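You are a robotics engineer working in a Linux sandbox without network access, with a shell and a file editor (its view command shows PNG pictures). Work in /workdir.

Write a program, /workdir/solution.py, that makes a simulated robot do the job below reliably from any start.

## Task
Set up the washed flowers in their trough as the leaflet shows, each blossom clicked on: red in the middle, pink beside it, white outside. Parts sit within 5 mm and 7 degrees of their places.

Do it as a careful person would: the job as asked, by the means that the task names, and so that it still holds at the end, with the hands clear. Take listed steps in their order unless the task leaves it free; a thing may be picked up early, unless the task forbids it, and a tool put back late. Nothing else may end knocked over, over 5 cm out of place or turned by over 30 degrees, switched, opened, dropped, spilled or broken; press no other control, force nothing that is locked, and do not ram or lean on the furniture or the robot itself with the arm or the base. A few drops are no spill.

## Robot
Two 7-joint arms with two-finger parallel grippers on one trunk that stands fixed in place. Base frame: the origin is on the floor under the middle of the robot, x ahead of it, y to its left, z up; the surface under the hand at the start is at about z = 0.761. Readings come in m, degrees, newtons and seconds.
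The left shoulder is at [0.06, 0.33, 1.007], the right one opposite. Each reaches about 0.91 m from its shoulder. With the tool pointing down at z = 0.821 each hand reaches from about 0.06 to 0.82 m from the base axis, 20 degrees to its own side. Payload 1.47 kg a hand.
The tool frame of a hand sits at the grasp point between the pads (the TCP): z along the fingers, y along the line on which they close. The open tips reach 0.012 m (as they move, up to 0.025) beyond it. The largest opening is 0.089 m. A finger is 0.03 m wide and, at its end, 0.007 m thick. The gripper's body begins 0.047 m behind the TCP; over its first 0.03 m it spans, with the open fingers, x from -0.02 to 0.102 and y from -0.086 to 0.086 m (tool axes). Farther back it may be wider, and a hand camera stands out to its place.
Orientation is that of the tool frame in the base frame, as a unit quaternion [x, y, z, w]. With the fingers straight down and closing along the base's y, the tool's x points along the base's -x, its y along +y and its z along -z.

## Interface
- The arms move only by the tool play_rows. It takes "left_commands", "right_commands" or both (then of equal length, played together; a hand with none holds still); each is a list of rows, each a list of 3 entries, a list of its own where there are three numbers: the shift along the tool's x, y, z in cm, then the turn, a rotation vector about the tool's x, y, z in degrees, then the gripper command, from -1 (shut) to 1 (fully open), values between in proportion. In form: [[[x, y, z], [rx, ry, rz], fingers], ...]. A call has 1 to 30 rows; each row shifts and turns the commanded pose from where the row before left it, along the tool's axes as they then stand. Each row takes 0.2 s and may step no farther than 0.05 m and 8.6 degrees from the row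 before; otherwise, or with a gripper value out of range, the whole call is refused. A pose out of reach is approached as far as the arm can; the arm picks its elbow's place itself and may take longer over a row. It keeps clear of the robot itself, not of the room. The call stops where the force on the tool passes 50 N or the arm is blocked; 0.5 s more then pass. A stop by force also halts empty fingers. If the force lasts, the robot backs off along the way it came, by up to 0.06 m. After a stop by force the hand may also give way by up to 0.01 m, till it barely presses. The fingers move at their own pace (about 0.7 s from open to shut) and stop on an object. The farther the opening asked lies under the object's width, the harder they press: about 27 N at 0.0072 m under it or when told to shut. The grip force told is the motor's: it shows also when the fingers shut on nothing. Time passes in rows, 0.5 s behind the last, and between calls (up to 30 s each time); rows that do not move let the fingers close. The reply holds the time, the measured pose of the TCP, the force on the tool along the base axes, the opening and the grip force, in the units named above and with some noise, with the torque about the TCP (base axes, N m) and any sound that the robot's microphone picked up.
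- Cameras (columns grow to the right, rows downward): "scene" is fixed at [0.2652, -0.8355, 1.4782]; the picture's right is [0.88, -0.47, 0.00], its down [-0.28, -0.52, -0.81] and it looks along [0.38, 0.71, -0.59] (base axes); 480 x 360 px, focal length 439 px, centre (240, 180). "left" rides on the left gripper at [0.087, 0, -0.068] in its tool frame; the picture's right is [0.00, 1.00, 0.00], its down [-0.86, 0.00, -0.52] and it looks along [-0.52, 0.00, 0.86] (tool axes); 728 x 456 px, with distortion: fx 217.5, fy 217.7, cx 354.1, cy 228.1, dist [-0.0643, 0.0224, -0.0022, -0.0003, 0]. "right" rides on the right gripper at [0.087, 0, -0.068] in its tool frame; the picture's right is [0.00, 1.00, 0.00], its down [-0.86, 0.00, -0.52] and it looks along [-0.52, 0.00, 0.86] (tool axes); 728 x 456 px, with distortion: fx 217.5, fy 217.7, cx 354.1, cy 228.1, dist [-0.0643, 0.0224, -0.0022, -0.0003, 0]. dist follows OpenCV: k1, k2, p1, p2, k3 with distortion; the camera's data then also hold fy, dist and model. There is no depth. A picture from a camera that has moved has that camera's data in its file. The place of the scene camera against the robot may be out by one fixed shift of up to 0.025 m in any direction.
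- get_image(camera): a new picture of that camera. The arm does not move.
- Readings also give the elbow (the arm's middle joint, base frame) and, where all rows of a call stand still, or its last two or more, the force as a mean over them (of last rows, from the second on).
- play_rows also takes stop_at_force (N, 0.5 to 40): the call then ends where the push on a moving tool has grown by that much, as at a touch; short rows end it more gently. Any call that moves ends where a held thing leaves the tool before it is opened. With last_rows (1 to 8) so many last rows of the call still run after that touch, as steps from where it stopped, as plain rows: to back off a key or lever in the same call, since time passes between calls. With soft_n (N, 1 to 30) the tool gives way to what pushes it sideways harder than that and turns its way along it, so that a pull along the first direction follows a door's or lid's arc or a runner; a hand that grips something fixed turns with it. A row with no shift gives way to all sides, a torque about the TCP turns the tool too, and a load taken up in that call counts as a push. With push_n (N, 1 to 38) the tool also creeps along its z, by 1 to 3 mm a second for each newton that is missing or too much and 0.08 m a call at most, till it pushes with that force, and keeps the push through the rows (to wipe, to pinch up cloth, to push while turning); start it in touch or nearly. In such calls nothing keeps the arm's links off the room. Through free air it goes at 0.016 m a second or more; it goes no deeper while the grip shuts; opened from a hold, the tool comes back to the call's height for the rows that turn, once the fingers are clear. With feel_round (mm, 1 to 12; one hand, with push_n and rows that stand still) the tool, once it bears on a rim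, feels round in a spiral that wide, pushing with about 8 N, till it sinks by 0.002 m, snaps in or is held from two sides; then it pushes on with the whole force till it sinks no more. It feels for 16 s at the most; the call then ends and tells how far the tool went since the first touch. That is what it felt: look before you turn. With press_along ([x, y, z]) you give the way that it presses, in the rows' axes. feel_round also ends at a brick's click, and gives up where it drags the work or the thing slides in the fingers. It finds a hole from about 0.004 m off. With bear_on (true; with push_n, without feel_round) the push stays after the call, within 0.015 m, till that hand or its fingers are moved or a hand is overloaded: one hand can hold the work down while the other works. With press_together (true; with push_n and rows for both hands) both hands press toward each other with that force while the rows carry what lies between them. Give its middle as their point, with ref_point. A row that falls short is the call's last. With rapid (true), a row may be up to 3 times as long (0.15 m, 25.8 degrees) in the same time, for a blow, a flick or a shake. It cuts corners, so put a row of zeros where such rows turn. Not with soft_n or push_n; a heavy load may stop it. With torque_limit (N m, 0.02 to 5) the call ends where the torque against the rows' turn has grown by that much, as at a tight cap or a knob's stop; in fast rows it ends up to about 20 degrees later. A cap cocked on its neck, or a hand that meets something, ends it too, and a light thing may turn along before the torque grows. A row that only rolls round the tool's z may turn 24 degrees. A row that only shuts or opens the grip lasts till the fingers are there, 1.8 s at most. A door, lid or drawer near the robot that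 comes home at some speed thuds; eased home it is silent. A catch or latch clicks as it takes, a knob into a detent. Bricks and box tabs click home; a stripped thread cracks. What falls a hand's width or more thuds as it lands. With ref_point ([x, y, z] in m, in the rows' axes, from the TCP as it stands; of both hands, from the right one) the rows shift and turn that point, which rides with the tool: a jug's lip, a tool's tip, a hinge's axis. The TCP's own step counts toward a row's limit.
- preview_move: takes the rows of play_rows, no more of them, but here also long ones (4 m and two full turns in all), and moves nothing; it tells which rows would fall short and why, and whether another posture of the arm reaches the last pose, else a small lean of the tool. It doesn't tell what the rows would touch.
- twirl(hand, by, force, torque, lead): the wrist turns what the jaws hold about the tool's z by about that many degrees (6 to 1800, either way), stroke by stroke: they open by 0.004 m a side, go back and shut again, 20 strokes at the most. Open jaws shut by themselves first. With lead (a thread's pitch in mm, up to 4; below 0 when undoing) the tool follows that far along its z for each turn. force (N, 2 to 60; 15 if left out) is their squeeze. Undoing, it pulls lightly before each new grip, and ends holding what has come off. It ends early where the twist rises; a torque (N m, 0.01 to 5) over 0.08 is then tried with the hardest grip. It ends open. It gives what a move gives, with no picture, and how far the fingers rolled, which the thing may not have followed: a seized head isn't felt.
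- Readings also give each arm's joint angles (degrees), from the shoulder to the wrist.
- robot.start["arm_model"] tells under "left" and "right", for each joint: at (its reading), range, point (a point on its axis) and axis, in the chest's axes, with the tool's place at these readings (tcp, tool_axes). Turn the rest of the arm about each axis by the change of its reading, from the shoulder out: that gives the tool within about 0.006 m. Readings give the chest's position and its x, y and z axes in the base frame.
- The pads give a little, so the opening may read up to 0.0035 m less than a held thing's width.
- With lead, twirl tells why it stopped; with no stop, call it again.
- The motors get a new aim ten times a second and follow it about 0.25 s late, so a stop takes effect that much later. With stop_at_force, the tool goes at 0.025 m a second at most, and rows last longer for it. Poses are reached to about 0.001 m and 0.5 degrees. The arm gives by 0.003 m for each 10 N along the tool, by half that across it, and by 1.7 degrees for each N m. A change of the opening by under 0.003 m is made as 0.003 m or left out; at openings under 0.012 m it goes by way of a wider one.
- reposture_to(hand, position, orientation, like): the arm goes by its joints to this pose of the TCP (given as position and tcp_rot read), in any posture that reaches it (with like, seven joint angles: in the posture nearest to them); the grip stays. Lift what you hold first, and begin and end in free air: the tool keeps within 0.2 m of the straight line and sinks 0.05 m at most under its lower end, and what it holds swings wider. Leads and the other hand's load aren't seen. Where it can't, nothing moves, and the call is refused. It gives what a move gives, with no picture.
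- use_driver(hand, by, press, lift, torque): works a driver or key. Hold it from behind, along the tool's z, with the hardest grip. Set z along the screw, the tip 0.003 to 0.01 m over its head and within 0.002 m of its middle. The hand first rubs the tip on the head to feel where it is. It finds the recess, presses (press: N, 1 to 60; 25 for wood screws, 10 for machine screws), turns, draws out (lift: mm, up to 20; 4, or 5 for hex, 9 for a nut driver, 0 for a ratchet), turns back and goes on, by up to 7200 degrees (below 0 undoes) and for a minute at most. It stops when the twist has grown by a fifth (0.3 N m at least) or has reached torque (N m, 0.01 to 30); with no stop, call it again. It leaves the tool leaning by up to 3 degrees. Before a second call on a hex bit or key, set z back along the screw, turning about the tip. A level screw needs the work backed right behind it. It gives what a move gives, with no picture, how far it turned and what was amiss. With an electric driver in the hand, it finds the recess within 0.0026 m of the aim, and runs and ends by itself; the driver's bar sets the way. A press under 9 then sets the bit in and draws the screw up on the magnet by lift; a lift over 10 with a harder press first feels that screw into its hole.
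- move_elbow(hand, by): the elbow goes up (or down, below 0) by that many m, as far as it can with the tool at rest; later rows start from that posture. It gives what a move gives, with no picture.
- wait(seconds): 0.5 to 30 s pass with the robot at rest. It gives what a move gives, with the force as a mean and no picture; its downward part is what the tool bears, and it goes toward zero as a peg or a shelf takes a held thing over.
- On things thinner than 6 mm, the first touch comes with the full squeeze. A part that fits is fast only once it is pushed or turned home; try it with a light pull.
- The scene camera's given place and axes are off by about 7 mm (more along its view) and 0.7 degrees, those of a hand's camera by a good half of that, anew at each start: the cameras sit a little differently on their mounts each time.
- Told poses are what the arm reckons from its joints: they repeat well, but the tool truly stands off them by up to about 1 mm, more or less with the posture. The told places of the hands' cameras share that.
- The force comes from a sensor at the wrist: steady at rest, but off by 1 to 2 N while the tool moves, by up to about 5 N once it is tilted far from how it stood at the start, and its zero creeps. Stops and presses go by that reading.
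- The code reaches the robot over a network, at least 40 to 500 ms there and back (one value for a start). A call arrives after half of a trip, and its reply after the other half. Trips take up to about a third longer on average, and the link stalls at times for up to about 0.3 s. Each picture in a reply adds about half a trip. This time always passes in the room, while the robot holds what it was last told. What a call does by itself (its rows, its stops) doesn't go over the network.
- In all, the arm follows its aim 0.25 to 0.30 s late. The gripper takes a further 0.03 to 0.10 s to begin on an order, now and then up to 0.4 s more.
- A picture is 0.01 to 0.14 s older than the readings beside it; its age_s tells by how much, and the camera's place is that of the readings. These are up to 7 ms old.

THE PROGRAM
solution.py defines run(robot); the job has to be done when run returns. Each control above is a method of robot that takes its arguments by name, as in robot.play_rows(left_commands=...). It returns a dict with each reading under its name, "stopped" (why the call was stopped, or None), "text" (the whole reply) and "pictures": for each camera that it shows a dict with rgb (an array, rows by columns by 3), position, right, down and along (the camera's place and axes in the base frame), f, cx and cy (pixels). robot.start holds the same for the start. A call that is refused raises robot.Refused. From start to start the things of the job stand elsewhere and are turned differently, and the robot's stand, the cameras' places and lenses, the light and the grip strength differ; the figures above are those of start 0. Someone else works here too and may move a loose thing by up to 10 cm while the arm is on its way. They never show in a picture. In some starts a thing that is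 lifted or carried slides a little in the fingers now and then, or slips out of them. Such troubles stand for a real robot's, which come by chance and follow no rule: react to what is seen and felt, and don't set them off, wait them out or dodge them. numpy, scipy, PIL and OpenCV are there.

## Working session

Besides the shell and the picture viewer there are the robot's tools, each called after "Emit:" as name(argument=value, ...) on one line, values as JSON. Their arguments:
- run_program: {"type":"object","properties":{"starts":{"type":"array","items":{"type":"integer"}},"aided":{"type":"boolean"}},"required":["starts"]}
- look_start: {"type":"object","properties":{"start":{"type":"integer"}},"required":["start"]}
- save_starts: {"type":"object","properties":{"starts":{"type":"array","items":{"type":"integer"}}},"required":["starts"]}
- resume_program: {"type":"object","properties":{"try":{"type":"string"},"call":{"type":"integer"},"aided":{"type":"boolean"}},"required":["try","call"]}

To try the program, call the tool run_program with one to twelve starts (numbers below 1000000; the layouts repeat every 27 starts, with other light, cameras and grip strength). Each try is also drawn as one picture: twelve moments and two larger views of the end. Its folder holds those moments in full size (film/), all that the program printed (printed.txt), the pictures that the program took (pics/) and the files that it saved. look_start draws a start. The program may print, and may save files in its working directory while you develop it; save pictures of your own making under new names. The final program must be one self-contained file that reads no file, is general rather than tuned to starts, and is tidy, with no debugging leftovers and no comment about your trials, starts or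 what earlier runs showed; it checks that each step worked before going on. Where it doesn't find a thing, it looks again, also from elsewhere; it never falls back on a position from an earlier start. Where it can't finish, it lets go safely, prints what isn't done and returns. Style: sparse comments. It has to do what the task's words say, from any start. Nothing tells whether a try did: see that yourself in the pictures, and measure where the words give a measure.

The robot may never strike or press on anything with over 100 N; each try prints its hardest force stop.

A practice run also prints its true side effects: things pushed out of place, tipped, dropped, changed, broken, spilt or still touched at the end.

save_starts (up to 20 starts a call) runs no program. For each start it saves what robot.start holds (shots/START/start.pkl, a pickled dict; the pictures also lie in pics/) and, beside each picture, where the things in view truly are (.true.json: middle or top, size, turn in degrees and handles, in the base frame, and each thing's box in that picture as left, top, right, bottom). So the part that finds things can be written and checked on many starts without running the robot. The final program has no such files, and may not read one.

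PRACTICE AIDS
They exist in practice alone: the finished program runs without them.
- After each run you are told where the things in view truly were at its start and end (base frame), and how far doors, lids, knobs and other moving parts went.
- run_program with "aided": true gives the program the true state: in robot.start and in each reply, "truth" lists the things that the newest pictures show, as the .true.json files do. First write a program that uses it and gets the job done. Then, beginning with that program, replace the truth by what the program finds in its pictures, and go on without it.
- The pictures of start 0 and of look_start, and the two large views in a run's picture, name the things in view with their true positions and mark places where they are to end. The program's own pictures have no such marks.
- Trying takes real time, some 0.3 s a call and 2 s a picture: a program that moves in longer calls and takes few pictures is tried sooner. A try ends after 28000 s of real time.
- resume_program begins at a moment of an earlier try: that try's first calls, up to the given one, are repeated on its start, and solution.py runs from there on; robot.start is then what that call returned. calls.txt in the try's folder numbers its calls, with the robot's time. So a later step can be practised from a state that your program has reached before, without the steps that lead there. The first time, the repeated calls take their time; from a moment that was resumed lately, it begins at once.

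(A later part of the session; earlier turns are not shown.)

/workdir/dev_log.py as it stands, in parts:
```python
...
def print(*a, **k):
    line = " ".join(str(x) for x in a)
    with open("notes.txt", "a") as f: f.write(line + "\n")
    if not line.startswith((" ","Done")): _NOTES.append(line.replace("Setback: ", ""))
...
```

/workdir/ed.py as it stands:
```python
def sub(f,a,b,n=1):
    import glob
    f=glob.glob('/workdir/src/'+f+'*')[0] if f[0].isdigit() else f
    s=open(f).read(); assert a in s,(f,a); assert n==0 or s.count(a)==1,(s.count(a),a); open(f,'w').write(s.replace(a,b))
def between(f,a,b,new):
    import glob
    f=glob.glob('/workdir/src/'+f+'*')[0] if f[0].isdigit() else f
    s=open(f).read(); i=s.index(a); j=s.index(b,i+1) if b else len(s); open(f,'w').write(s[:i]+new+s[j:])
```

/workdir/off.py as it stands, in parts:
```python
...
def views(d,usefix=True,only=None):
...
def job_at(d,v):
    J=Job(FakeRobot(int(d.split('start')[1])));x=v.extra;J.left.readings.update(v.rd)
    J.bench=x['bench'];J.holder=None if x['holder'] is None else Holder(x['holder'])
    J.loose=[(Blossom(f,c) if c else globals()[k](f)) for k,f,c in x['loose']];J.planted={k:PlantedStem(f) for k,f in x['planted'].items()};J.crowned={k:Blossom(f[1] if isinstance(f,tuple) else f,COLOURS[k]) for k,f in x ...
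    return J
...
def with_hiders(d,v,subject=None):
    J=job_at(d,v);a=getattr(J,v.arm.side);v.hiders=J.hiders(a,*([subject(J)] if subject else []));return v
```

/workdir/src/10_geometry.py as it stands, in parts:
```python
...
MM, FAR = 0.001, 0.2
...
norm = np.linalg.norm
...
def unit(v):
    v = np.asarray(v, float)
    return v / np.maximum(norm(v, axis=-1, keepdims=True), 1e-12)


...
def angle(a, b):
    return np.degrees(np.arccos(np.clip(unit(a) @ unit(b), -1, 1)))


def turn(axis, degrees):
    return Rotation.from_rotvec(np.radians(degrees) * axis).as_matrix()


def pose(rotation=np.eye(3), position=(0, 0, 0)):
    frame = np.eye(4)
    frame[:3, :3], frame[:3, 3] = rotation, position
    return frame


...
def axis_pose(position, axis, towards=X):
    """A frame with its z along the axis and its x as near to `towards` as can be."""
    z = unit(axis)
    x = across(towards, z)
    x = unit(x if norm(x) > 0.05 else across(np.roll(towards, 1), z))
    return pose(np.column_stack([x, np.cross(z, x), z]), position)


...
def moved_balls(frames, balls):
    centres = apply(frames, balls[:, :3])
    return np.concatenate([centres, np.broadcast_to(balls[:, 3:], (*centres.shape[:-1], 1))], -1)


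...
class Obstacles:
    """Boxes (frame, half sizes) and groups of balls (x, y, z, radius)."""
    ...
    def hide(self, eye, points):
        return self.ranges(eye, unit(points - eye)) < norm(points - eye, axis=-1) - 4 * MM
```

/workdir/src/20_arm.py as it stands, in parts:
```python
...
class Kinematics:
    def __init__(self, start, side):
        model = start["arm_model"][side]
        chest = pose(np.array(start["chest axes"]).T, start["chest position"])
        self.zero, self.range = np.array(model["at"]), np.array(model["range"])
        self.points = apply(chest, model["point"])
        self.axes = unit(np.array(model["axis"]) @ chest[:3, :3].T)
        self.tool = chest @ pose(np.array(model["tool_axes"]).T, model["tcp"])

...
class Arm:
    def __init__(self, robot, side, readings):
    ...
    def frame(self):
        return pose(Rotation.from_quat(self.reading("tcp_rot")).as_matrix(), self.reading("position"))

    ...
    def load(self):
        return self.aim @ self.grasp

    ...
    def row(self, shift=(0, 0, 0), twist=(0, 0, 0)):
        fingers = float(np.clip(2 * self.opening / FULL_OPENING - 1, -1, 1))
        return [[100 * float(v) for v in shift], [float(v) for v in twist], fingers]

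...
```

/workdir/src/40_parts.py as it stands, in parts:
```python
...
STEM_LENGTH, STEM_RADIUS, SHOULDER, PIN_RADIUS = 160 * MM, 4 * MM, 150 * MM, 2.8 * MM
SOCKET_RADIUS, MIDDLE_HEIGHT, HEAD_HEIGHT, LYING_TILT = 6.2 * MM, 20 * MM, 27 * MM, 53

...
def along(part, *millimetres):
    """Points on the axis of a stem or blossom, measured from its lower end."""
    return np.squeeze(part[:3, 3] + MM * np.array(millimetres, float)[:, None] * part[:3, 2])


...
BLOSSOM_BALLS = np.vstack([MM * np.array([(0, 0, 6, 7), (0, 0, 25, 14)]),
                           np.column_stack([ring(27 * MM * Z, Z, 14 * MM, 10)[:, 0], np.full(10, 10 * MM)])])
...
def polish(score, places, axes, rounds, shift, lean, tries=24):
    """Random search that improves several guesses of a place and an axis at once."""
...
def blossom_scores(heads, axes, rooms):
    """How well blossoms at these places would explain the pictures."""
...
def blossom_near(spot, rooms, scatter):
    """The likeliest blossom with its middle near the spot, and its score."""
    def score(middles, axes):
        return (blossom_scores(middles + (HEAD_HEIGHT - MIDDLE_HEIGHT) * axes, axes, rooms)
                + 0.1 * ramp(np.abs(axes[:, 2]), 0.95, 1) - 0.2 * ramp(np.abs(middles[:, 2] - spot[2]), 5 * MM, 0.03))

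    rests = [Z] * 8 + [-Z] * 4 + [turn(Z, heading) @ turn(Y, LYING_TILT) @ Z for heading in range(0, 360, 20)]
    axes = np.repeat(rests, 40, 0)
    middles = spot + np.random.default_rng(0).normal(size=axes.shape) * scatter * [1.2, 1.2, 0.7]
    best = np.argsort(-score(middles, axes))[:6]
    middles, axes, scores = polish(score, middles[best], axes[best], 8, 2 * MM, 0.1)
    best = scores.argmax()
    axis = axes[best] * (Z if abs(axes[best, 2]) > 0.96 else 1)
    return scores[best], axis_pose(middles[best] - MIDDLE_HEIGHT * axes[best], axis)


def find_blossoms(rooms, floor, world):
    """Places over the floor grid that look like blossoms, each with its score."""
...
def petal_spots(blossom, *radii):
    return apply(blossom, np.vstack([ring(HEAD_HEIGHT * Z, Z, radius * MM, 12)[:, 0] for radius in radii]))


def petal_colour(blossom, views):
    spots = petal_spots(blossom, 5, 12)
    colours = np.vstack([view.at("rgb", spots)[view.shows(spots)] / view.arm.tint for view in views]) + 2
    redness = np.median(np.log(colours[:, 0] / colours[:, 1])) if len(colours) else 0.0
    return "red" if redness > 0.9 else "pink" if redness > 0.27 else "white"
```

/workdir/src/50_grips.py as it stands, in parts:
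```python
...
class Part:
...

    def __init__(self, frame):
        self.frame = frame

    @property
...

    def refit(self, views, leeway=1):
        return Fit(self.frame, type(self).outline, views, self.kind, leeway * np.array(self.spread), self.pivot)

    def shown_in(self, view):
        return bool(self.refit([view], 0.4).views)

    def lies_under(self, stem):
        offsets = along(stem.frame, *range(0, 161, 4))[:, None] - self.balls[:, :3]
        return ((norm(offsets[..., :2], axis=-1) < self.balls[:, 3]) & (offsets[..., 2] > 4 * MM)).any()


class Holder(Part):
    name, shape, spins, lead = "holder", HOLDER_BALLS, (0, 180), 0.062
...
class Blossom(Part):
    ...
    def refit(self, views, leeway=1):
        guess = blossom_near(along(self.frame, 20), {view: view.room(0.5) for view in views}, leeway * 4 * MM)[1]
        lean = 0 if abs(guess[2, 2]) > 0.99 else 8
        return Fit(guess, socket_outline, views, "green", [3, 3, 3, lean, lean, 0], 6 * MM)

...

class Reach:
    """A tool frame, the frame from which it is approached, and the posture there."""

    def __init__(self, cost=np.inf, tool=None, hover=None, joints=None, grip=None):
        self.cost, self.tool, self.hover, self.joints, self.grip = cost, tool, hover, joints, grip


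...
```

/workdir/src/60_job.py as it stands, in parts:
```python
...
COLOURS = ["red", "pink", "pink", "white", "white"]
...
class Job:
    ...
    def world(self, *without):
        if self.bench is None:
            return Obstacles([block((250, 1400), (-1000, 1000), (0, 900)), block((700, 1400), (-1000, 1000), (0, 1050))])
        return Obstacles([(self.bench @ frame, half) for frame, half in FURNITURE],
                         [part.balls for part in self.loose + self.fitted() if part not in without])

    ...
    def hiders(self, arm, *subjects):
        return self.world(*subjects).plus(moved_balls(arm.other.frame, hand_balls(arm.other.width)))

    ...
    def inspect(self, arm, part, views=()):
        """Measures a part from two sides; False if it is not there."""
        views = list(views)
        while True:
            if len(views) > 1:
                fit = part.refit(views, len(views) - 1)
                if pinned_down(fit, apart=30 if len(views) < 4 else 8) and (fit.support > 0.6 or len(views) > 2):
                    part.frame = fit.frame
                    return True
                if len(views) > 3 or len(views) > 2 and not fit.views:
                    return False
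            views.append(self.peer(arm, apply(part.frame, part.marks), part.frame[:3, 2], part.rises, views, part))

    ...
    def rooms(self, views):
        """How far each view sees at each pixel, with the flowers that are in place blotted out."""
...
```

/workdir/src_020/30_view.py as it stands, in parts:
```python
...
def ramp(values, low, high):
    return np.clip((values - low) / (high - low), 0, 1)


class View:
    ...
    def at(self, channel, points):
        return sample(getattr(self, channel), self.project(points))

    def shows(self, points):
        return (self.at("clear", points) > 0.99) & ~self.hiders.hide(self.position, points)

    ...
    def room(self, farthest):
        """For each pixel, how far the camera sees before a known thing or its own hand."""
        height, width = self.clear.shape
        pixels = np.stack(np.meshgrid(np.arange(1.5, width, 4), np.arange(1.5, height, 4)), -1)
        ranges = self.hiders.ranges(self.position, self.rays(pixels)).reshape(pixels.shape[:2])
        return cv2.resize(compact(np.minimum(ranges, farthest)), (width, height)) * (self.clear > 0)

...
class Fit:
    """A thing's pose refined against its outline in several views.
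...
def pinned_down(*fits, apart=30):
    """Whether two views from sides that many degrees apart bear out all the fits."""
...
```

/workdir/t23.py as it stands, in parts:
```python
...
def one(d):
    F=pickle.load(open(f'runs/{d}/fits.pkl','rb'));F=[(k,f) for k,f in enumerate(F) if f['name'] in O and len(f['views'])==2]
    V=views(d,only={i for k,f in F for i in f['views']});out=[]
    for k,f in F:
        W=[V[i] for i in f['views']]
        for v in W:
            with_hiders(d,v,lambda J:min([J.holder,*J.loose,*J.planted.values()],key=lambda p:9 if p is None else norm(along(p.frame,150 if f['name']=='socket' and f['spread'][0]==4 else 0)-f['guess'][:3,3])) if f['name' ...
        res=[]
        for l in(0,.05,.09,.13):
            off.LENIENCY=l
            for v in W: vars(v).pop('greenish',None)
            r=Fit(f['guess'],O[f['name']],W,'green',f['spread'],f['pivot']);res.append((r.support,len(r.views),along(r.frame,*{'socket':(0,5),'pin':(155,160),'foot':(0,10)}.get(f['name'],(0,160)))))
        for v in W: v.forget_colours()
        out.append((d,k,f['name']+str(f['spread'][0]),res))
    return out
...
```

View /workdir/v/b.png

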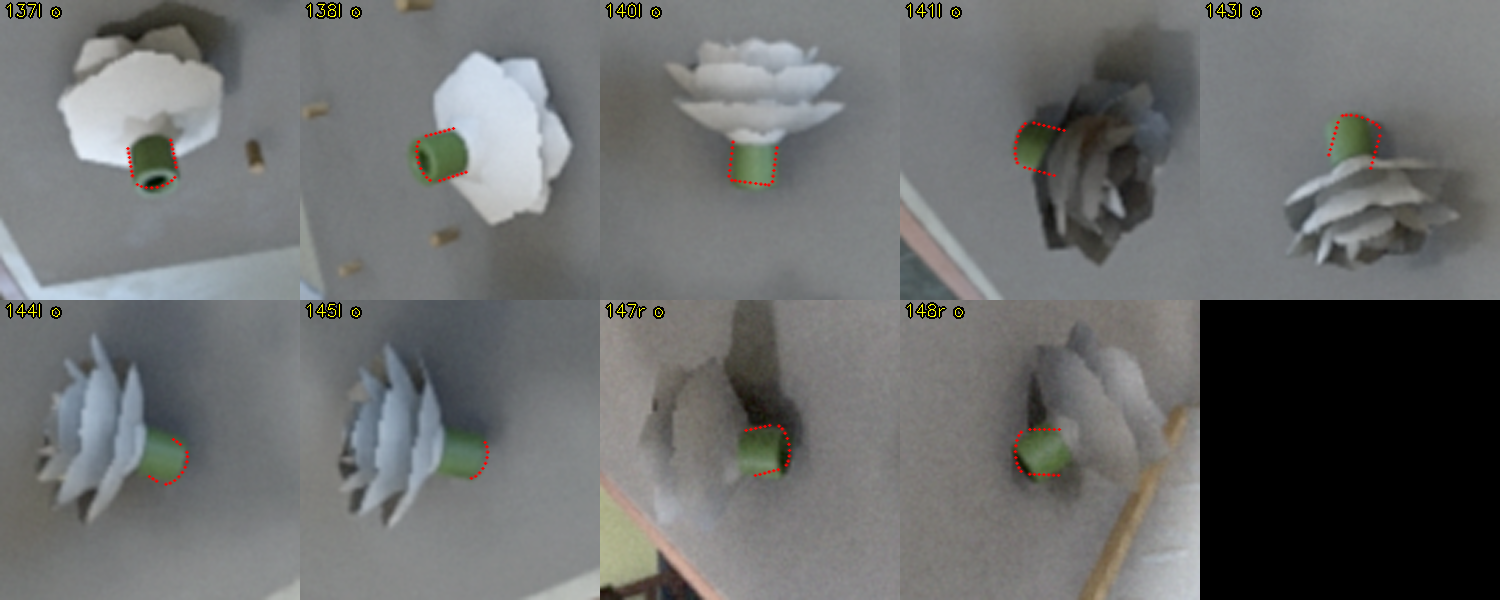

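View /workdir/v/a.png

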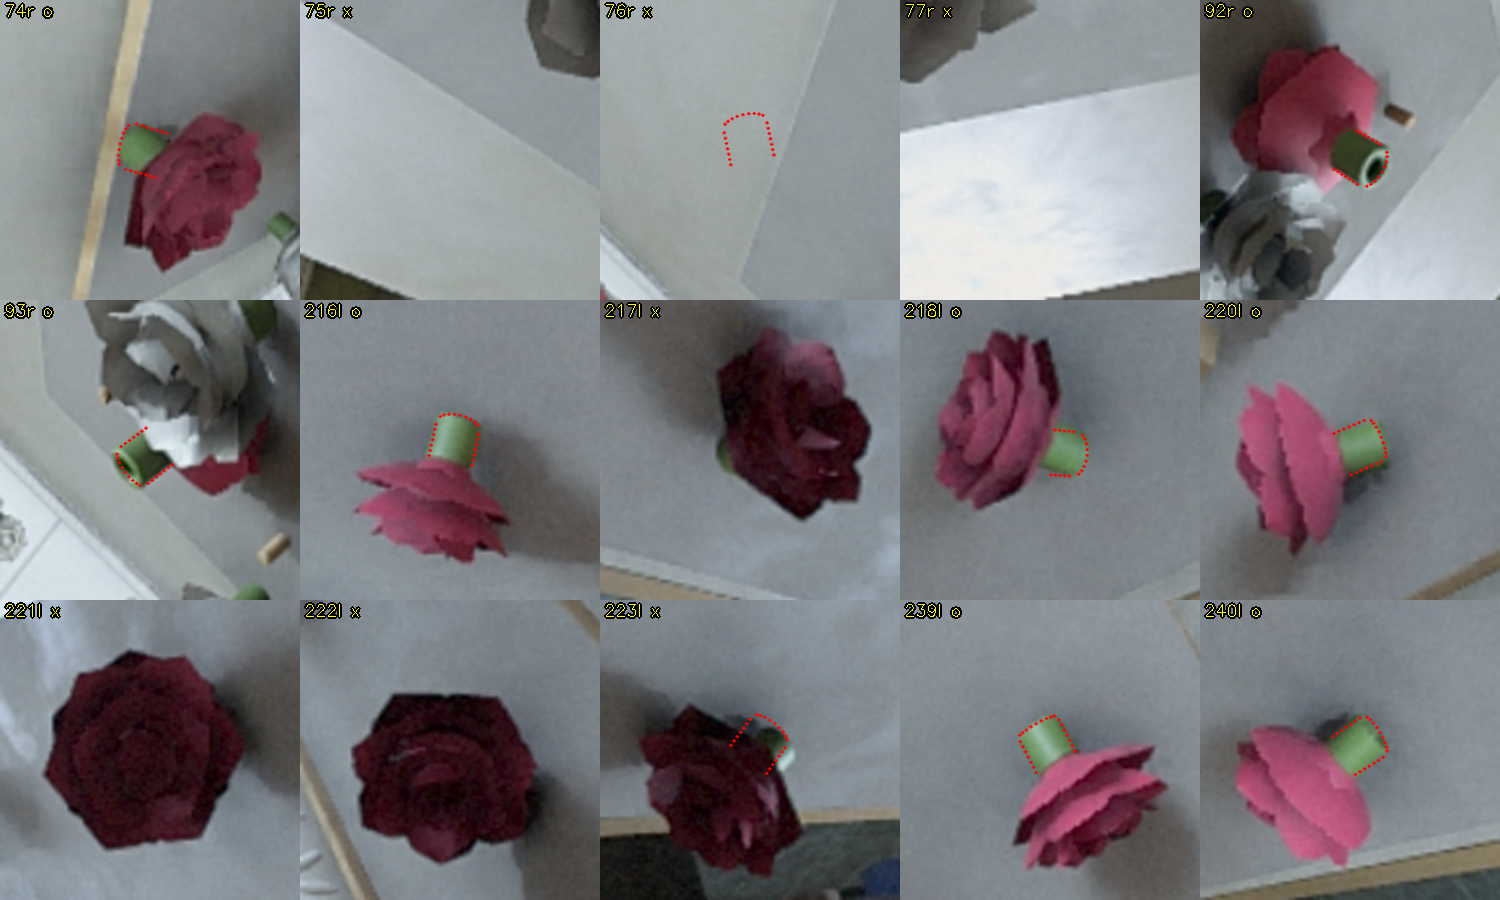

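```bash
cd /workdir && cat t25.py; cat > t32.py <<'EOF'
from off import *
from itertools import groupby
def surveys(d):
    L=load(d);out=[];cur=[]
    for i,e in enumerate(L):
        if 'tour' in e['tag']:
            if cur and e['side']=='left' and L[cur[-1]]['side']=='right': out.append(cur);cur=[]
            cur.append(i)
        elif cur: out.append(cur);cur=[]
    return out,L
def survey_views(d,g,L):
    nxt={s:next((e for e in L[g[-1]+1:] if e['side']==s),None) for s in('left','right')}
    V=views(d,only=set(g));W=[V[i] for i in g if V[i].opening<.015]
    return W
if __name__=='__main__':
  R=[]
  for d in sys.argv[1:]:
    G,L=surveys(d)
    for g in G:
        W=survey_views(d,g,L)
        if g[-1]+1>=len(L): continue
        x=L[g[-1]+1]['extra'];J=job_at(d,type('E',(),dict(extra=x,rd=x['readings'])));B=[p for p in J.loose if isinstance(p,Blossom)];J.loose=[p for p in J.loose if p not in B];rooms=J.rooms(W);s=''
        for p in B:
            spots=petal_spots(p.frame,5,12);c=np.vstack([v.at('rgb',spots)[v.shows(spots)]/v.arm.tint for v in W])+2
            r=np.percentile(np.log(c[:,0]/c[:,1]),[50,80]);R.append((p.colour,p.frame[2,2],*r))
            if p.frame[2,2]<.9: s+=f" {p.colour[0]}{p.frame[2,2]:.1f}:{r[0]:.2f},{r[1]:.2f}"
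        if s: print(d,g[0],s)
  for c in('red','pink','white'):
    a=np.array([r[2:] for r in R if r[0]==c and r[1]>.9]);print(c,len(a),np.percentile(a,[0,5,50,95,100],axis=0).T)
EOF
time python t32.py $(ls runs | grep -v "02[12]")
```

```text
from off import *
import os
from multiprocessing import Pool
def one(d):
    L=stream(f'runs/{d}/log2.pkl');T=[i for i,e in enumerate(L) if e['tag'][0]=='overlook'];G=[]
    for i in T:
        if not G or (L[i]['side']=='left' and L[G[-1][-1]]['side']=='right'): G.append([])
        G[-1].append(i)
    out=[]
    for g in G[:int(os.environ.get('N',9))]:
        V=views(d,only=set(g)|{g[-1]+1});W=[V[i] for i in g];J=job_at(d,W[-1]);B=J.bench;t=time.time()
        if J.holder: J.holder=SeatedHolder(J.holder.frame)
        try: J.take_stock(W)
        except Setback as s: out.append(f'{d[9:]} {g[0]} {s}');continue
        TT=truths(W)
        def off(p):
            c=along(p.frame,{"stem":80,"holder":38}.get(p.name,19));e=[norm(c-t["centre"]) for t in TT if t["name"].endswith(p.name)]
            return str(round(min(e)*1e3) if e else '?')+(f'/{angle(p.frame[:3,2],Z):.0f}' if 'blos' in p.name and p.frame[2,2]<.99 else '')
        out.append(f"{d[9:]} {g[0]} "+(f"b{norm(J.bench[:3,3]-B[:3,3])*1e3:.1f} P{len(J.planted)} " if g[0]>5 else '')+' '.join(p.name[0]+off(p) for p in J.loose))
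    return out
if __name__=='__main__':
    for o in Pool(2).map(one,[d for d in sorted(os.listdir('runs')) if d.startswith(tuple(sys.argv[1:]))],1): print(' | '.join(o))
015_start130 101  w0.6:0.06,0.08
015_start130 152  w0.7:-0.10,-0.06 w0.4:-0.08,-0.04
015_start130 165  w0.7:0.06,0.10 w0.6:-0.07,-0.04
015_start130 179  w0.6:-0.04,0.00
015_start132 95  w-1.0:0.03,0.10
015_start132 114  w-1.0:0.04,0.10
015_start132 129  w0.1:-0.04,-0.03
015_start132 148  w0.4:-0.04,-0.03
015_start132 165  w-1.0:0.01,0.06
015_start132 180  w-1.0:0.01,0.05
015_start136 64  r0.6:1.38,1.69 w0.8:0.02,0.09 p0.5:0.49,0.77 w0.5:0.03,0.08
015_start136 82  r0.5:1.46,1.67 w0.6:0.04,0.08 p0.7:0.50,0.77 w0.6:-0.04,-0.02
015_start136 100  r0.7:1.39,1.63 w0.5:0.03,0.09 w0.6:0.01,0.08
015_start136 118  r0.4:1.49,1.70 w0.6:0.06,0.10 w0.5:0.01,0.09
015_start136 136  r0.7:1.50,1.72 p0.5:0.50,0.79 w0.4:0.03,0.06 w0.7:-0.01,0.07
015_start136 154  r0.6:1.46,1.75 w0.8:0.04,0.09 p0.5:0.56,0.84 w0.6:0.03,0.07
019_start132 103  w-1.0:0.01,0.07
019_start132 125  w-1.0:-0.01,0.04
020_start166 82  r-1.0:1.33,1.46
020_start168 97  p-1.0:0.45,0.50
020_start168 114  p-1.0:0.46,0.52
023_start189 41  r0.7:1.00,1.25
023_start197 118  w-1.0:-0.02,0.01
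023_start203 78  r-1.0:1.01,1.25
023_start203 95  p-1.0:0.90,1.23
023_start203 109  p-1.0:0.65,1.25
023_start203 138  p-1.0:0.87,1.22
023_start203 153  p-1.0:0.49,1.21
023_start203 167  w-1.0:0.09,1.17
023_start203 195  r-1.0:0.97,1.25
023_start203 224  r0.5:1.22,1.60
red 40 [[1.19 1.23 1.37 1.64 1.64]
 [1.49 1.53 1.7  2.01 2.13]]
pink 106 [[0.46 0.52 0.57 0.65 0.69]
 [0.61 0.63 0.74 0.86 0.94]]
white 121 [[-0.05 -0.02 -0.01  0.03  0.12]
 [-0.    0.02  0.06  0.11  0.59]]
real	1m7.914s
user	1m45.697s
sys	0m1.651s
```

```bash
cd /workdir && cat > t33.py <<'EOF'
from t32 import *
R=[]
for d in sys.argv[1:]:
    G,L=surveys(d)
    for g in G:
        W=survey_views(d,g,L)
        if g[-1]+1>=len(L): continue
        x=L[g[-1]+1]['extra'];J=job_at(d,type('E',(),dict(extra=x,rd=x['readings'])));B=[p for p in J.loose if isinstance(p,Blossom)];J.loose=[p for p in J.loose if p not in B];rooms=J.rooms(W);s=''
        for p in B:
            H=Obstacles(groups=[q.balls for q in B if q is not p])
            spots=petal_spots(p.frame,5,12);c=np.vstack([v.at('rgb',spots)[v.shows(spots)&~H.hide(v.position,spots)]/v.arm.tint for v in W])+2
            r=np.log(c[:,0]/c[:,1]);r=[(r>.27).mean(),np.median(r[r>.27]) if (r>.27).any() else 0,np.percentile(r[r>.27],70) if (r>.27).any() else 0];R.append((p.colour,p.frame[2,2],*r))
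            if p.frame[2,2]<.9 and r[0]>.05: s+=f" {p.colour[0]}{p.frame[2,2]:.1f}:{r[0]:.2f},{r[1]:.2f},{r[2]:.2f}"
        if s: print(d[9:],g[0],s)
for c in('red','pink','white'):
    a=np.array([r[2:] for r in R if r[0]==c and r[1]>.9]);print(c,len(a),np.percentile(a,[0,5,50,95,100],axis=0).T)
EOF
python t33.py $(ls runs | grep -v "02[12]")
```

```text
136 64  r0.6:1.00,1.38,1.54 p0.5:0.96,0.49,0.67
136 82  r0.5:1.00,1.46,1.58 p0.7:0.84,0.54,0.68
136 100  r0.7:0.91,1.44,1.58
136 118  r0.4:0.98,1.50,1.64
136 136  r0.7:1.00,1.50,1.66 p0.5:0.99,0.51,0.66
136 154  r0.6:1.00,1.46,1.66 p0.5:1.00,0.56,0.71
166 82  r-1.0:0.92,1.39,1.44
168 97  p-1.0:0.91,0.46,0.48
168 114  p-1.0:0.90,0.47,0.51
189 41  r0.7:0.74,1.13,1.25
203 78  r-1.0:0.68,1.17,1.25
203 95  p-1.0:0.83,1.21,1.24
203 109  p-1.0:0.85,1.22,1.26
203 138  p-1.0:0.87,1.17,1.23
203 153  p-1.0:0.78,1.15,1.24
203 167  w-1.0:0.41,1.16,1.24
203 195  r-1.0:0.86,1.20,1.26
203 224  r0.5:0.98,1.23,1.42
red 40 [[1.   1.   1.   1.   1.  ]
 [1.19 1.23 1.37 1.64 1.64]
 [1.38 1.45 1.57 1.88 1.93]]
pink 106 [[0.74 0.98 1.   1.   1.  ]
 [0.51 0.52 0.57 0.65 0.69]
 [0.56 0.59 0.69 0.79 0.83]]
white 121 [[0.   0.   0.   0.02 0.35]
 [0.   0.   0.   0.34 0.61]
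 [0.   0.   0.   0.38 0.61]]
```

```bash
cd /workdir && cat > e.py <<'EOF'
from ed import *
between('40','def petal_colour(',None,'''def petal_colour(blossom, views, hiders=Obstacles()):
    spots = petal_spots(blossom, 5, 12)
    colours = 2 + np.vstack([view.at("rgb", spots)[view.shows(spots) & ~hiders.hide(view.position, spots)] / view.arm.tint
                             for view in views])
    redness = np.log(colours[:, 0] / colours[:, 1])
    rosy = redness[redness > 0.27]
    return "white" if len(rosy) <= 0.4 * len(redness) else "red" if np.median(rosy) > 0.9 else "pink"


''')
between('60','        wanted, found = [colour','    # ------------------------------------------------------------ planning','''        wanted, frames = [colour for slot, colour in enumerate(COLOURS) if slot not in self.crowned], []
        likely = [entry for entry in find_blossoms(rooms, floor, self.world()) if entry[0] > 0.75]
        for _, frame in sorted(likely, key=trust, reverse=True):
            if all(norm(along(frame, 20) - along(other, 20)) > 0.032 for other in frames):
                frames.append(frame)
        for frame in frames:
            others = Obstacles(groups=[moved_balls(other, BLOSSOM_BALLS) for other in frames if other is not frame])
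            colour = petal_colour(frame, rooms, others)
            if colour in wanted:
                wanted.remove(colour)
                self.loose.append(Blossom(frame, colour))

''')
EOF
python e.py; cat > t34.py <<'EOF'
from off import *
import os
def cases(d):
    F=pickle.load(open(f'runs/{d}/fits.pkl','rb'));L=load(d)
    I=[(k,f) for k,f in enumerate(F) if f['name']=='socket' and 'inspect' in L[f['views'][0]]['tag']]
    V=views(d,only={i for k,f in I for i in f['views']})
    for k,f in I:
        W=[V[i] for i in f['views']];pick=lambda J:min((p for p in J.loose if isinstance(p,Blossom)),key=lambda p:norm(along(p.frame,20)-along(f['guess'],20)))
        for v in W: with_hiders(d,v,pick)
        J=job_at(d,W[-1]);yield k,f,W,J,pick(J)
def near(spot, rooms, scatter, rests):
    def score(middles, axes):
        return (blossom_scores(middles + (HEAD_HEIGHT - MIDDLE_HEIGHT) * axes, axes, rooms) - 0.2 * ramp(np.abs(middles[:, 2] - spot[2]), 5 * MM, 0.03)
                - ramp(np.abs(axes[:,2]-rests[0][2]),.2,1.2))
    axes = np.repeat(rests, 40 if len(rests)>1 else 240, 0)
    middles = spot + np.random.default_rng(0).normal(size=axes.shape) * scatter * [1.2, 1.2, 0.7]
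    best = np.argsort(-score(middles, axes))[:4]
    middles, axes, scores = polish(score, middles[best], axes[best], 8, 2 * MM, 0.1*(len(rests)>1))
    best = scores.argmax()
    return scores[best], axis_pose(middles[best] - MIDDLE_HEIGHT * axes[best], axes[best])
def one(d):
    out=[]
    for k,f,W,J,p in cases(d):
        rooms={v:v.room(.5) for v in W};row=[]
        for rests in([Z],[turn(Z,h)@turn(Y,LYING_TILT)@Z for h in range(0,360,20)],[-Z]):
            s,g=near(along(p.frame,20),rooms,(len(W)-1)*4*MM+(4*MM if len(rests)>1 else 0),rests);l=8*(len(rests)>1)
            ft=Fit(g,socket_outline,W,'green',[3,3,3,l,l,0],6*MM)
            s2=blossom_scores(along(ft.frame,27)[None],ft.frame[None,:3,2],rooms)[0]
            row.append((s,s2,ft.support,len(ft.views),(ft.frame[2,3]-J.bench[2,3])*1e3,angle(ft.frame[:3,2],Z)))
        out.append((d,k,p.colour,angle(f['frame'][:3,2],Z),len(W),np.array(row)))
    return out
if __name__=='__main__':
    from multiprocessing import Pool
    R=sum(Pool(2).map(one,[d for d in sorted(os.listdir('runs')) if d[:3] not in('021','022')],1),[]);pickle.dump(R,open('t34.pkl','wb'))
EOF
time python t34.py; cat > t35.py <<'EOF'
import pickle,numpy as np
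R=pickle.load(open('t34.pkl','rb'));print(len(R));M=[]
for d,k,c,t,n,r in R:
    tot=r[:,1]+.5*r[:,2];m=tot[0]-tot[1:].max()
    if r[:,3].max()==0: continue
    if t>1 or m<.1: print(d[9:],k,c[0],round(t),n,' | '.join(f"{a[0]:.2f} {a[1]:.2f} {a[2]:.2f} {a[3]:.0f} z{a[4]:.0f} t{a[5]:.0f}" for a in r[:2]),'|',round(tot[2],2),'->','ULD'[tot.argmax()])
    else: M.append(m)
print(np.percentile(M,[0,10,50,90]))
EOF
python t35.py
```

```text
188
130 66 r 0 2 1.81 1.78 0.84 2 z1 t0 | 1.87 1.81 0.60 2 z1 t52 | 0.88 -> U
132 118 w 67 2 0.80 0.80 0.00 0 z3 t0 | 1.44 1.27 0.74 2 z27 t72 | 1.52 -> L
132 119 w 67 3 0.78 0.78 0.00 0 z5 t0 | 1.52 0.95 0.80 3 z26 t36 | 1.55 -> D
132 120 w 55 4 0.75 0.75 0.00 0 z4 t0 | 1.47 1.31 0.67 4 z27 t60 | 1.53 -> L
132 135 w 62 2 0.79 0.79 0.00 0 z5 t0 | 1.35 0.99 0.65 2 z27 t53 | 1.45 -> D
133 93 p 0 2 1.83 1.80 0.81 2 z1 t0 | 1.90 1.89 0.49 1 z1 t52 | 0.84 -> U
132 102 w 180 2 0.70 0.70 0.00 0 z-9 t0 | 1.14 1.01 0.88 1 z13 t65 | 1.78 -> D
132 118 w 180 2 0.71 0.71 0.00 0 z-1 t0 | 1.31 1.18 0.75 1 z15 t67 | 1.77 -> D
132 119 w 180 2 0.74 0.74 0.00 0 z-12 t0 | 0.88 0.88 0.00 0 z-4 t60 | 1.8 -> D
132 120 w 59 2 0.89 0.89 0.00 0 z7 t0 | 1.87 1.73 0.89 2 z5 t58 | 0.88 -> L
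137 83 p 0 2 1.88 1.83 0.79 2 z0 t0 | 1.90 1.80 0.70 2 z1 t49 | 0.85 -> U
137 86 p 0 2 1.86 1.69 0.96 2 z-4 t0 | 1.90 1.88 0.66 2 z1 t52 | 0.88 -> L
137 92 w 0 2 1.77 1.75 0.91 2 z-0 t0 | 1.77 1.78 0.68 2 z2 t63 | 0.81 -> U
146 94 w 0 2 1.73 1.67 0.45 1 z3 t0 | 1.75 1.62 0.51 2 z3 t47 | 0.76 -> U
146 95 w 0 3 1.72 1.68 0.40 1 z2 t0 | 1.72 1.64 0.43 1 z3 t48 | 0.76 -> U
146 99 w 0 2 1.79 1.77 0.81 2 z1 t0 | 1.83 1.82 0.64 2 z2 t56 | 0.81 -> U
155 65 r 0 2 1.85 1.82 0.67 2 z1 t0 | 1.84 1.83 0.46 1 z1 t51 | 0.86 -> U
157 83 w 0 2 1.79 1.75 0.87 2 z0 t0 | 1.84 1.79 0.62 2 z2 t64 | 0.8 -> U
159 72 w 0 2 1.66 1.51 0.65 2 z2 t0 | 1.73 1.61 0.43 1 z3 t60 | 0.81 -> U
160 92 r 0 2 1.89 1.82 0.45 1 z3 t0 | 1.89 1.83 0.55 1 z-0 t49 | 0.94 -> L
160 98 p 0 2 1.86 1.81 0.72 2 z-0 t0 | 1.88 1.85 0.55 1 z2 t57 | 0.85 -> U
160 101 p 0 2 1.85 1.82 0.76 2 z1 t0 | 1.90 1.85 0.52 1 z4 t56 | 0.85 -> U
163 86 p 0 2 1.90 1.85 0.84 2 z1 t0 | 1.88 1.84 0.66 2 z1 t49 | 0.94 -> U
165 67 p 0 2 1.86 1.79 0.79 2 z1 t0 | 1.88 1.84 0.53 2 z2 t56 | 0.78 -> U
165 70 w 0 2 1.80 1.69 0.80 2 z-2 t0 | 1.76 1.71 0.57 2 z0 t28 | 0.81 -> U
166 85 r 180 2 0.93 0.93 0.00 0 z-9 t0 | 0.99 0.99 0.00 0 z1 t55 | 2.32 -> D
166 86 r 59 2 0.96 0.96 0.00 0 z0 t0 | 1.89 1.81 0.81 2 z6 t57 | 0.94 -> L
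166 90 p 0 2 1.87 1.77 0.79 2 z1 t0 | 1.91 1.86 0.64 2 z3 t62 | 0.88 -> L
167 69 w 0 2 1.81 1.69 0.77 2 z1 t0 | 1.76 1.73 0.62 2 z3 t66 | 0.76 -> U
168 83 p 0 2 1.84 1.81 0.82 2 z0 t0 | 1.85 1.84 0.57 2 z1 t52 | 0.83 -> U
168 118 p 180 2 0.90 0.92 0.00 0 z-8 t0 | 0.97 0.97 0.00 0 z2 t52 | 2.33 -> D
168 119 p 58 2 0.98 0.90 0.57 1 z-0 t0 | 1.96 1.82 0.78 2 z5 t59 | 0.97 -> L
178 60 r 0 2 1.87 1.74 0.87 2 z-2 t0 | 1.88 1.84 0.55 2 z2 t58 | 0.88 -> U
189 110 r 0 2 1.86 1.79 0.63 2 z1 t0 | 1.79 1.78 0.57 2 z0 t44 | 0.9 -> U
189 122 w 0 2 1.72 1.68 0.67 2 z1 t0 | 1.79 1.76 0.43 2 z2 t52 | 0.79 -> U
196 56 r 0 2 1.85 1.81 0.86 2 z0 t0 | 1.88 1.86 0.57 2 z1 t57 | 0.84 -> U
196 62 p 0 2 1.86 1.83 0.74 2 z0 t0 | 1.90 1.87 0.47 1 z2 t63 | 0.88 -> U
197 68 r 0 2 1.83 1.29 0.73 2 z0 t0 | 1.85 1.83 0.51 1 z3 t55 | 0.88 -> L
197 113 w 0 2 1.74 1.19 0.74 2 z0 t0 | 1.77 1.22 0.50 1 z3 t58 | 0.75 -> U
197 116 w 180 2 0.72 0.72 0.00 0 z3 t0 | 1.18 0.97 0.44 1 z9 t62 | 1.82 -> D
197 117 w 66 2 0.90 0.90 0.00 0 z3 t0 | 1.83 1.75 0.77 2 z6 t54 | 0.86 -> L
197 118 w 67 2 0.88 0.88 0.00 0 z3 t0 | 1.83 1.46 0.77 2 z6 t59 | 0.88 -> L
197 119 w 42 3 0.88 0.88 0.00 0 z2 t0 | 1.81 1.43 0.56 3 z3 t48 | 0.87 -> L
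197 120 w 0 2 1.61 1.37 0.68 2 z4 t0 | 1.77 1.48 0.68 2 z6 t73 | 0.62 -> L
197 152 w 67 2 1.17 0.96 0.47 1 z1 t0 | 1.76 1.20 0.68 2 z6 t63 | 0.57 -> L
198 71 p 0 2 1.86 1.18 0.89 2 z-3 t0 | 1.87 1.63 0.72 2 z2 t50 | 0.84 -> L
198 74 w 0 2 1.80 1.74 0.81 2 z1 t0 | 1.82 1.76 0.66 2 z3 t57 | 0.81 -> U
199 86 p 0 2 1.90 1.83 0.73 2 z0 t0 | 1.91 1.84 0.53 2 z1 t56 | 0.83 -> U
201 115 r 0 2 1.87 1.80 0.83 2 z1 t0 | 1.87 1.84 0.60 2 z2 t56 | 0.85 -> U
201 129 w 0 2 1.72 1.55 0.82 2 z1 t0 | 1.77 1.73 0.60 2 z2 t51 | 0.76 -> L
202 66 p 0 2 1.88 1.63 0.84 2 z1 t0 | 1.82 1.66 0.70 2 z1 t52 | 0.88 -> U
202 72 w 0 2 1.78 1.61 0.80 2 z1 t0 | 1.76 1.68 0.53 1 z1 t53 | 0.81 -> U
203 63 r 66 2 0.94 0.91 0.42 1 z4 t0 | 1.08 1.06 0.67 1 z12 t64 | 0.55 -> L
203 64 r 65 3 0.65 0.61 0.24 1 z4 t0 | 0.91 0.87 0.34 1 z13 t64 | 0.39 -> L
203 65 r 60 4 0.49 0.46 0.20 1 z4 t0 | 0.87 0.85 0.34 1 z12 t62 | 0.45 -> L
203 81 r 180 2 0.85 0.86 0.00 0 z-8 t0 | 1.59 1.37 0.19 0 z-2 t47 | 2.14 -> D
203 182 r 180 2 0.92 0.94 0.00 0 z-12 t0 | 0.99 1.00 0.00 0 z-1 t59 | 2.32 -> D
203 183 r 55 2 0.95 0.95 0.00 0 z4 t0 | 1.83 1.31 0.58 1 z7 t45 | 0.93 -> L
203 184 r 39 3 0.96 0.96 0.00 0 z4 t0 | 1.91 1.52 0.77 2 z8 t74 | 0.95 -> L
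203 185 r 0 2 1.32 1.16 0.31 1 z4 t0 | 1.45 1.39 0.62 1 z13 t64 | 0.83 -> L
203 186 r 0 3 1.16 1.04 0.24 1 z0 t0 | 1.42 1.31 0.45 1 z9 t64 | 0.87 -> L
203 187 r 51 4 1.17 0.85 0.21 1 z7 t0 | 1.87 1.48 0.63 2 z8 t68 | 0.86 -> L
203 202 r 62 2 1.45 1.31 0.72 1 z-5 t0 | 1.94 1.38 0.87 2 z7 t59 | 0.94 -> L
203 208 p 0 2 1.78 1.67 0.82 2 z0 t0 | 1.81 1.74 0.53 2 z-1 t34 | 0.84 -> U
203 214 w 0 2 1.81 1.74 0.86 2 z0 t0 | 1.79 1.76 0.66 2 z2 t63 | 0.77 -> U
204 76 p 0 2 1.89 1.85 0.79 2 z1 t0 | 1.84 1.84 0.72 2 z0 t24 | 0.86 -> U
206 69 r 0 2 1.82 1.52 0.56 1 z-7 t0 | 1.43 1.37 0.75 1 z1 t61 | 0.81 -> U
206 70 r 0 3 1.85 1.71 0.87 2 z-11 t0 | 1.86 1.76 0.61 2 z-8 t29 | 0.87 -> U
206 73 p 0 2 1.88 1.85 0.77 2 z-0 t0 | 1.83 1.81 0.74 2 z-1 t23 | 0.89 -> U
206 76 p 0 2 1.83 1.81 0.81 2 z1 t0 | 1.86 1.86 0.60 2 z1 t51 | 0.89 -> U
207 69 p 0 2 1.84 1.79 0.88 2 z1 t0 | 1.88 1.82 0.64 2 z1 t47 | 0.84 -> U
207 75 w 0 2 1.75 1.50 0.89 2 z-3 t0 | 1.80 1.69 0.64 1 z3 t62 | 0.8 -> L
208 77 p 0 2 1.84 1.78 0.79 2 z-0 t0 | 1.87 1.81 0.77 2 z2 t62 | 0.86 -> L
208 80 w 0 2 1.77 1.72 0.87 2 z1 t0 | 1.78 1.77 0.66 2 z3 t62 | 0.81 -> U
[0.10230153 0.11408372 0.17650091 0.28018686]
real	0m43.773s
user	1m24.782s
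sys	0m1.318s
```

```bash
cd /workdir && cat > e.py <<'EOF'
from ed import *
sub('40','''    axis = axes[best] * (Z if abs(axes[best, 2]) > 0.96 else 1)
    return scores[best], axis_pose(middles[best] - MIDDLE_HEIGHT * axes[best], axis)
''','''    frame, tilt = axis_pose(middles[best] - MIDDLE_HEIGHT * axes[best], axes[best], Z), angle(axes[best], Z)
    settling = next((rest - tilt for rest in (0, LYING_TILT, 180) if abs(rest - tilt) < 22), 0)
    return scores[best], pose(turn(unit(np.cross(Z, axes[best])), settling) @ frame[:3, :3], frame[:3, 3])
''')
sub('40','27 * MM, 53','27 * MM, 58')
between('50','    def refit(self, views, leeway=1):\n        guess','class Reach','''    def refit(self, views, leeway=1):
        guess = blossom_near(along(self.frame, 20), {view: view.room(0.5) for view in views}, leeway * 4 * MM)[1]
        lean = (0, 0) if abs(guess[2, 2]) > 0.99 else (8, 1)
        return Fit(guess, socket_outline, views, "green", [3, 3, 3, *lean, 0], 6 * MM)

    def shown_in(self, view):
        return (view.at("petal_like", petal_spots(self.frame, 8, 14, 19)).mean() > 0.35
                and (petal_colour(self.frame, [view]) == "white") == (self.colour == "white")
                and norm(along(self.refit([*self.views, view], 2).frame, 27) - along(self.frame, 27)) < 0.012)


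''')
sub('50','''    def __init__(self, frame):
        self.frame = frame
''','''    def __init__(self, frame):
        self.frame, self.views = frame, []
''')
sub('60','''                    part.frame = fit.frame
                    return True''','''                    part.frame, part.views = fit.frame, views
                    return True''')
EOF
python e.py; cat > t36.py <<'EOF'
from t34 import *
def one(d):
    out=[];L=load(d)
    for k,f,W,J,p in cases(d):
        n=W[-1].index+1;ft=p.refit(W,len(W)-1);r=None
        if n<len(L) and 'take' in L[n]['tag']:
            v=views(d,only={n})[n];with_hiders(d,v,lambda J:min(J.loose,key=lambda q:norm(q.frame[:3,3]-f['frame'][:3,3])))
            p.frame,p.views=ft.frame,W;f3=p.refit(W+[v],2);r=(p.shown_in(v),round(norm(along(f3.frame,27)-along(p.frame,27))*1e3),round(angle(f3.frame[:3,2],Z)))
        out.append((d[9:],k,p.colour[0],round(angle(f['frame'][:3,2],Z)),round(angle(ft.frame[:3,2],Z)),round(float(ft.support),2),pinned_down(ft),round((ft.frame[2,3]-J.bench[2,3])*1e3),r))
    return out
if __name__=='__main__':
    from multiprocessing import Pool
    R=sum(Pool(2).map(one,[d for d in sorted(os.listdir('runs')) if d[:3] not in('021','022')],1),[])
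    for r in R:
        if r[3] or r[4] or r[-1] and (not r[-1][0] or r[-1][1]>6): print(*r[:-1],*(r[-1] or ''))
    print(np.bincount([r[-1][1] for r in R if r[-1]]))
EOF
time python t36.py
```

```text
130 94 w 27 180 0.0 False 26
130 95 w 44 180 0.0 False 23
130 127 w 33 180 0.0 False 49
130 175 w 57 180 0.0 False 33
132 75 w 0 0 0.91 True 0 False 0 0
132 118 w 67 180 0.81 True 37
132 119 w 67 180 0.86 True 36
132 120 w 55 180 0.85 True 37 True 4 180
132 135 w 62 58 0.62 True 28 True 0 58
132 102 w 180 180 0.66 True 31 True 5 180
132 118 w 180 180 0.64 True 30
132 119 w 180 180 0.66 True 31 True 5 180
132 120 w 59 58 0.87 True 5 True 4 60
166 68 r 0 0 0.83 True 1 False 0 0
166 85 r 180 180 0.74 True 34 True 2 180
166 86 r 59 58 0.8 True 6 True 10 59
168 83 p 0 0 0.82 True 0 False 0 0
168 118 p 180 180 0.81 True 36 True 0 180
168 119 p 58 59 0.82 True 5 True 6 59
197 96 w 55 0 0.0 False 10
197 116 w 180 180 0.74 True 35 True 3 180
197 117 w 66 58 0.77 True 6 True 8 59
197 118 w 67 58 0.74 True 6
197 119 w 42 58 0.45 False 5 True 6 58
197 152 w 67 58 0.7 True 6 False 13 29
203 63 r 66 58 0.58 False 13
203 64 r 65 58 0.28 False 14
203 65 r 60 58 0.3 False 13
203 81 r 180 180 0.81 True 36 True 5 180
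203 182 r 180 180 0.81 True 35 True 2 180
203 183 r 55 58 0.47 False 7
203 184 r 39 60 0.72 True 7 True 2 58
203 187 r 51 58 0.51 False 5
203 202 r 62 59 0.89 True 7 True 8 81
[134   5   5   5   3   3   2   0   2   0   1   0   0   1]
real	2m1.050s
user	3m56.520s
sys	0m1.649s
```

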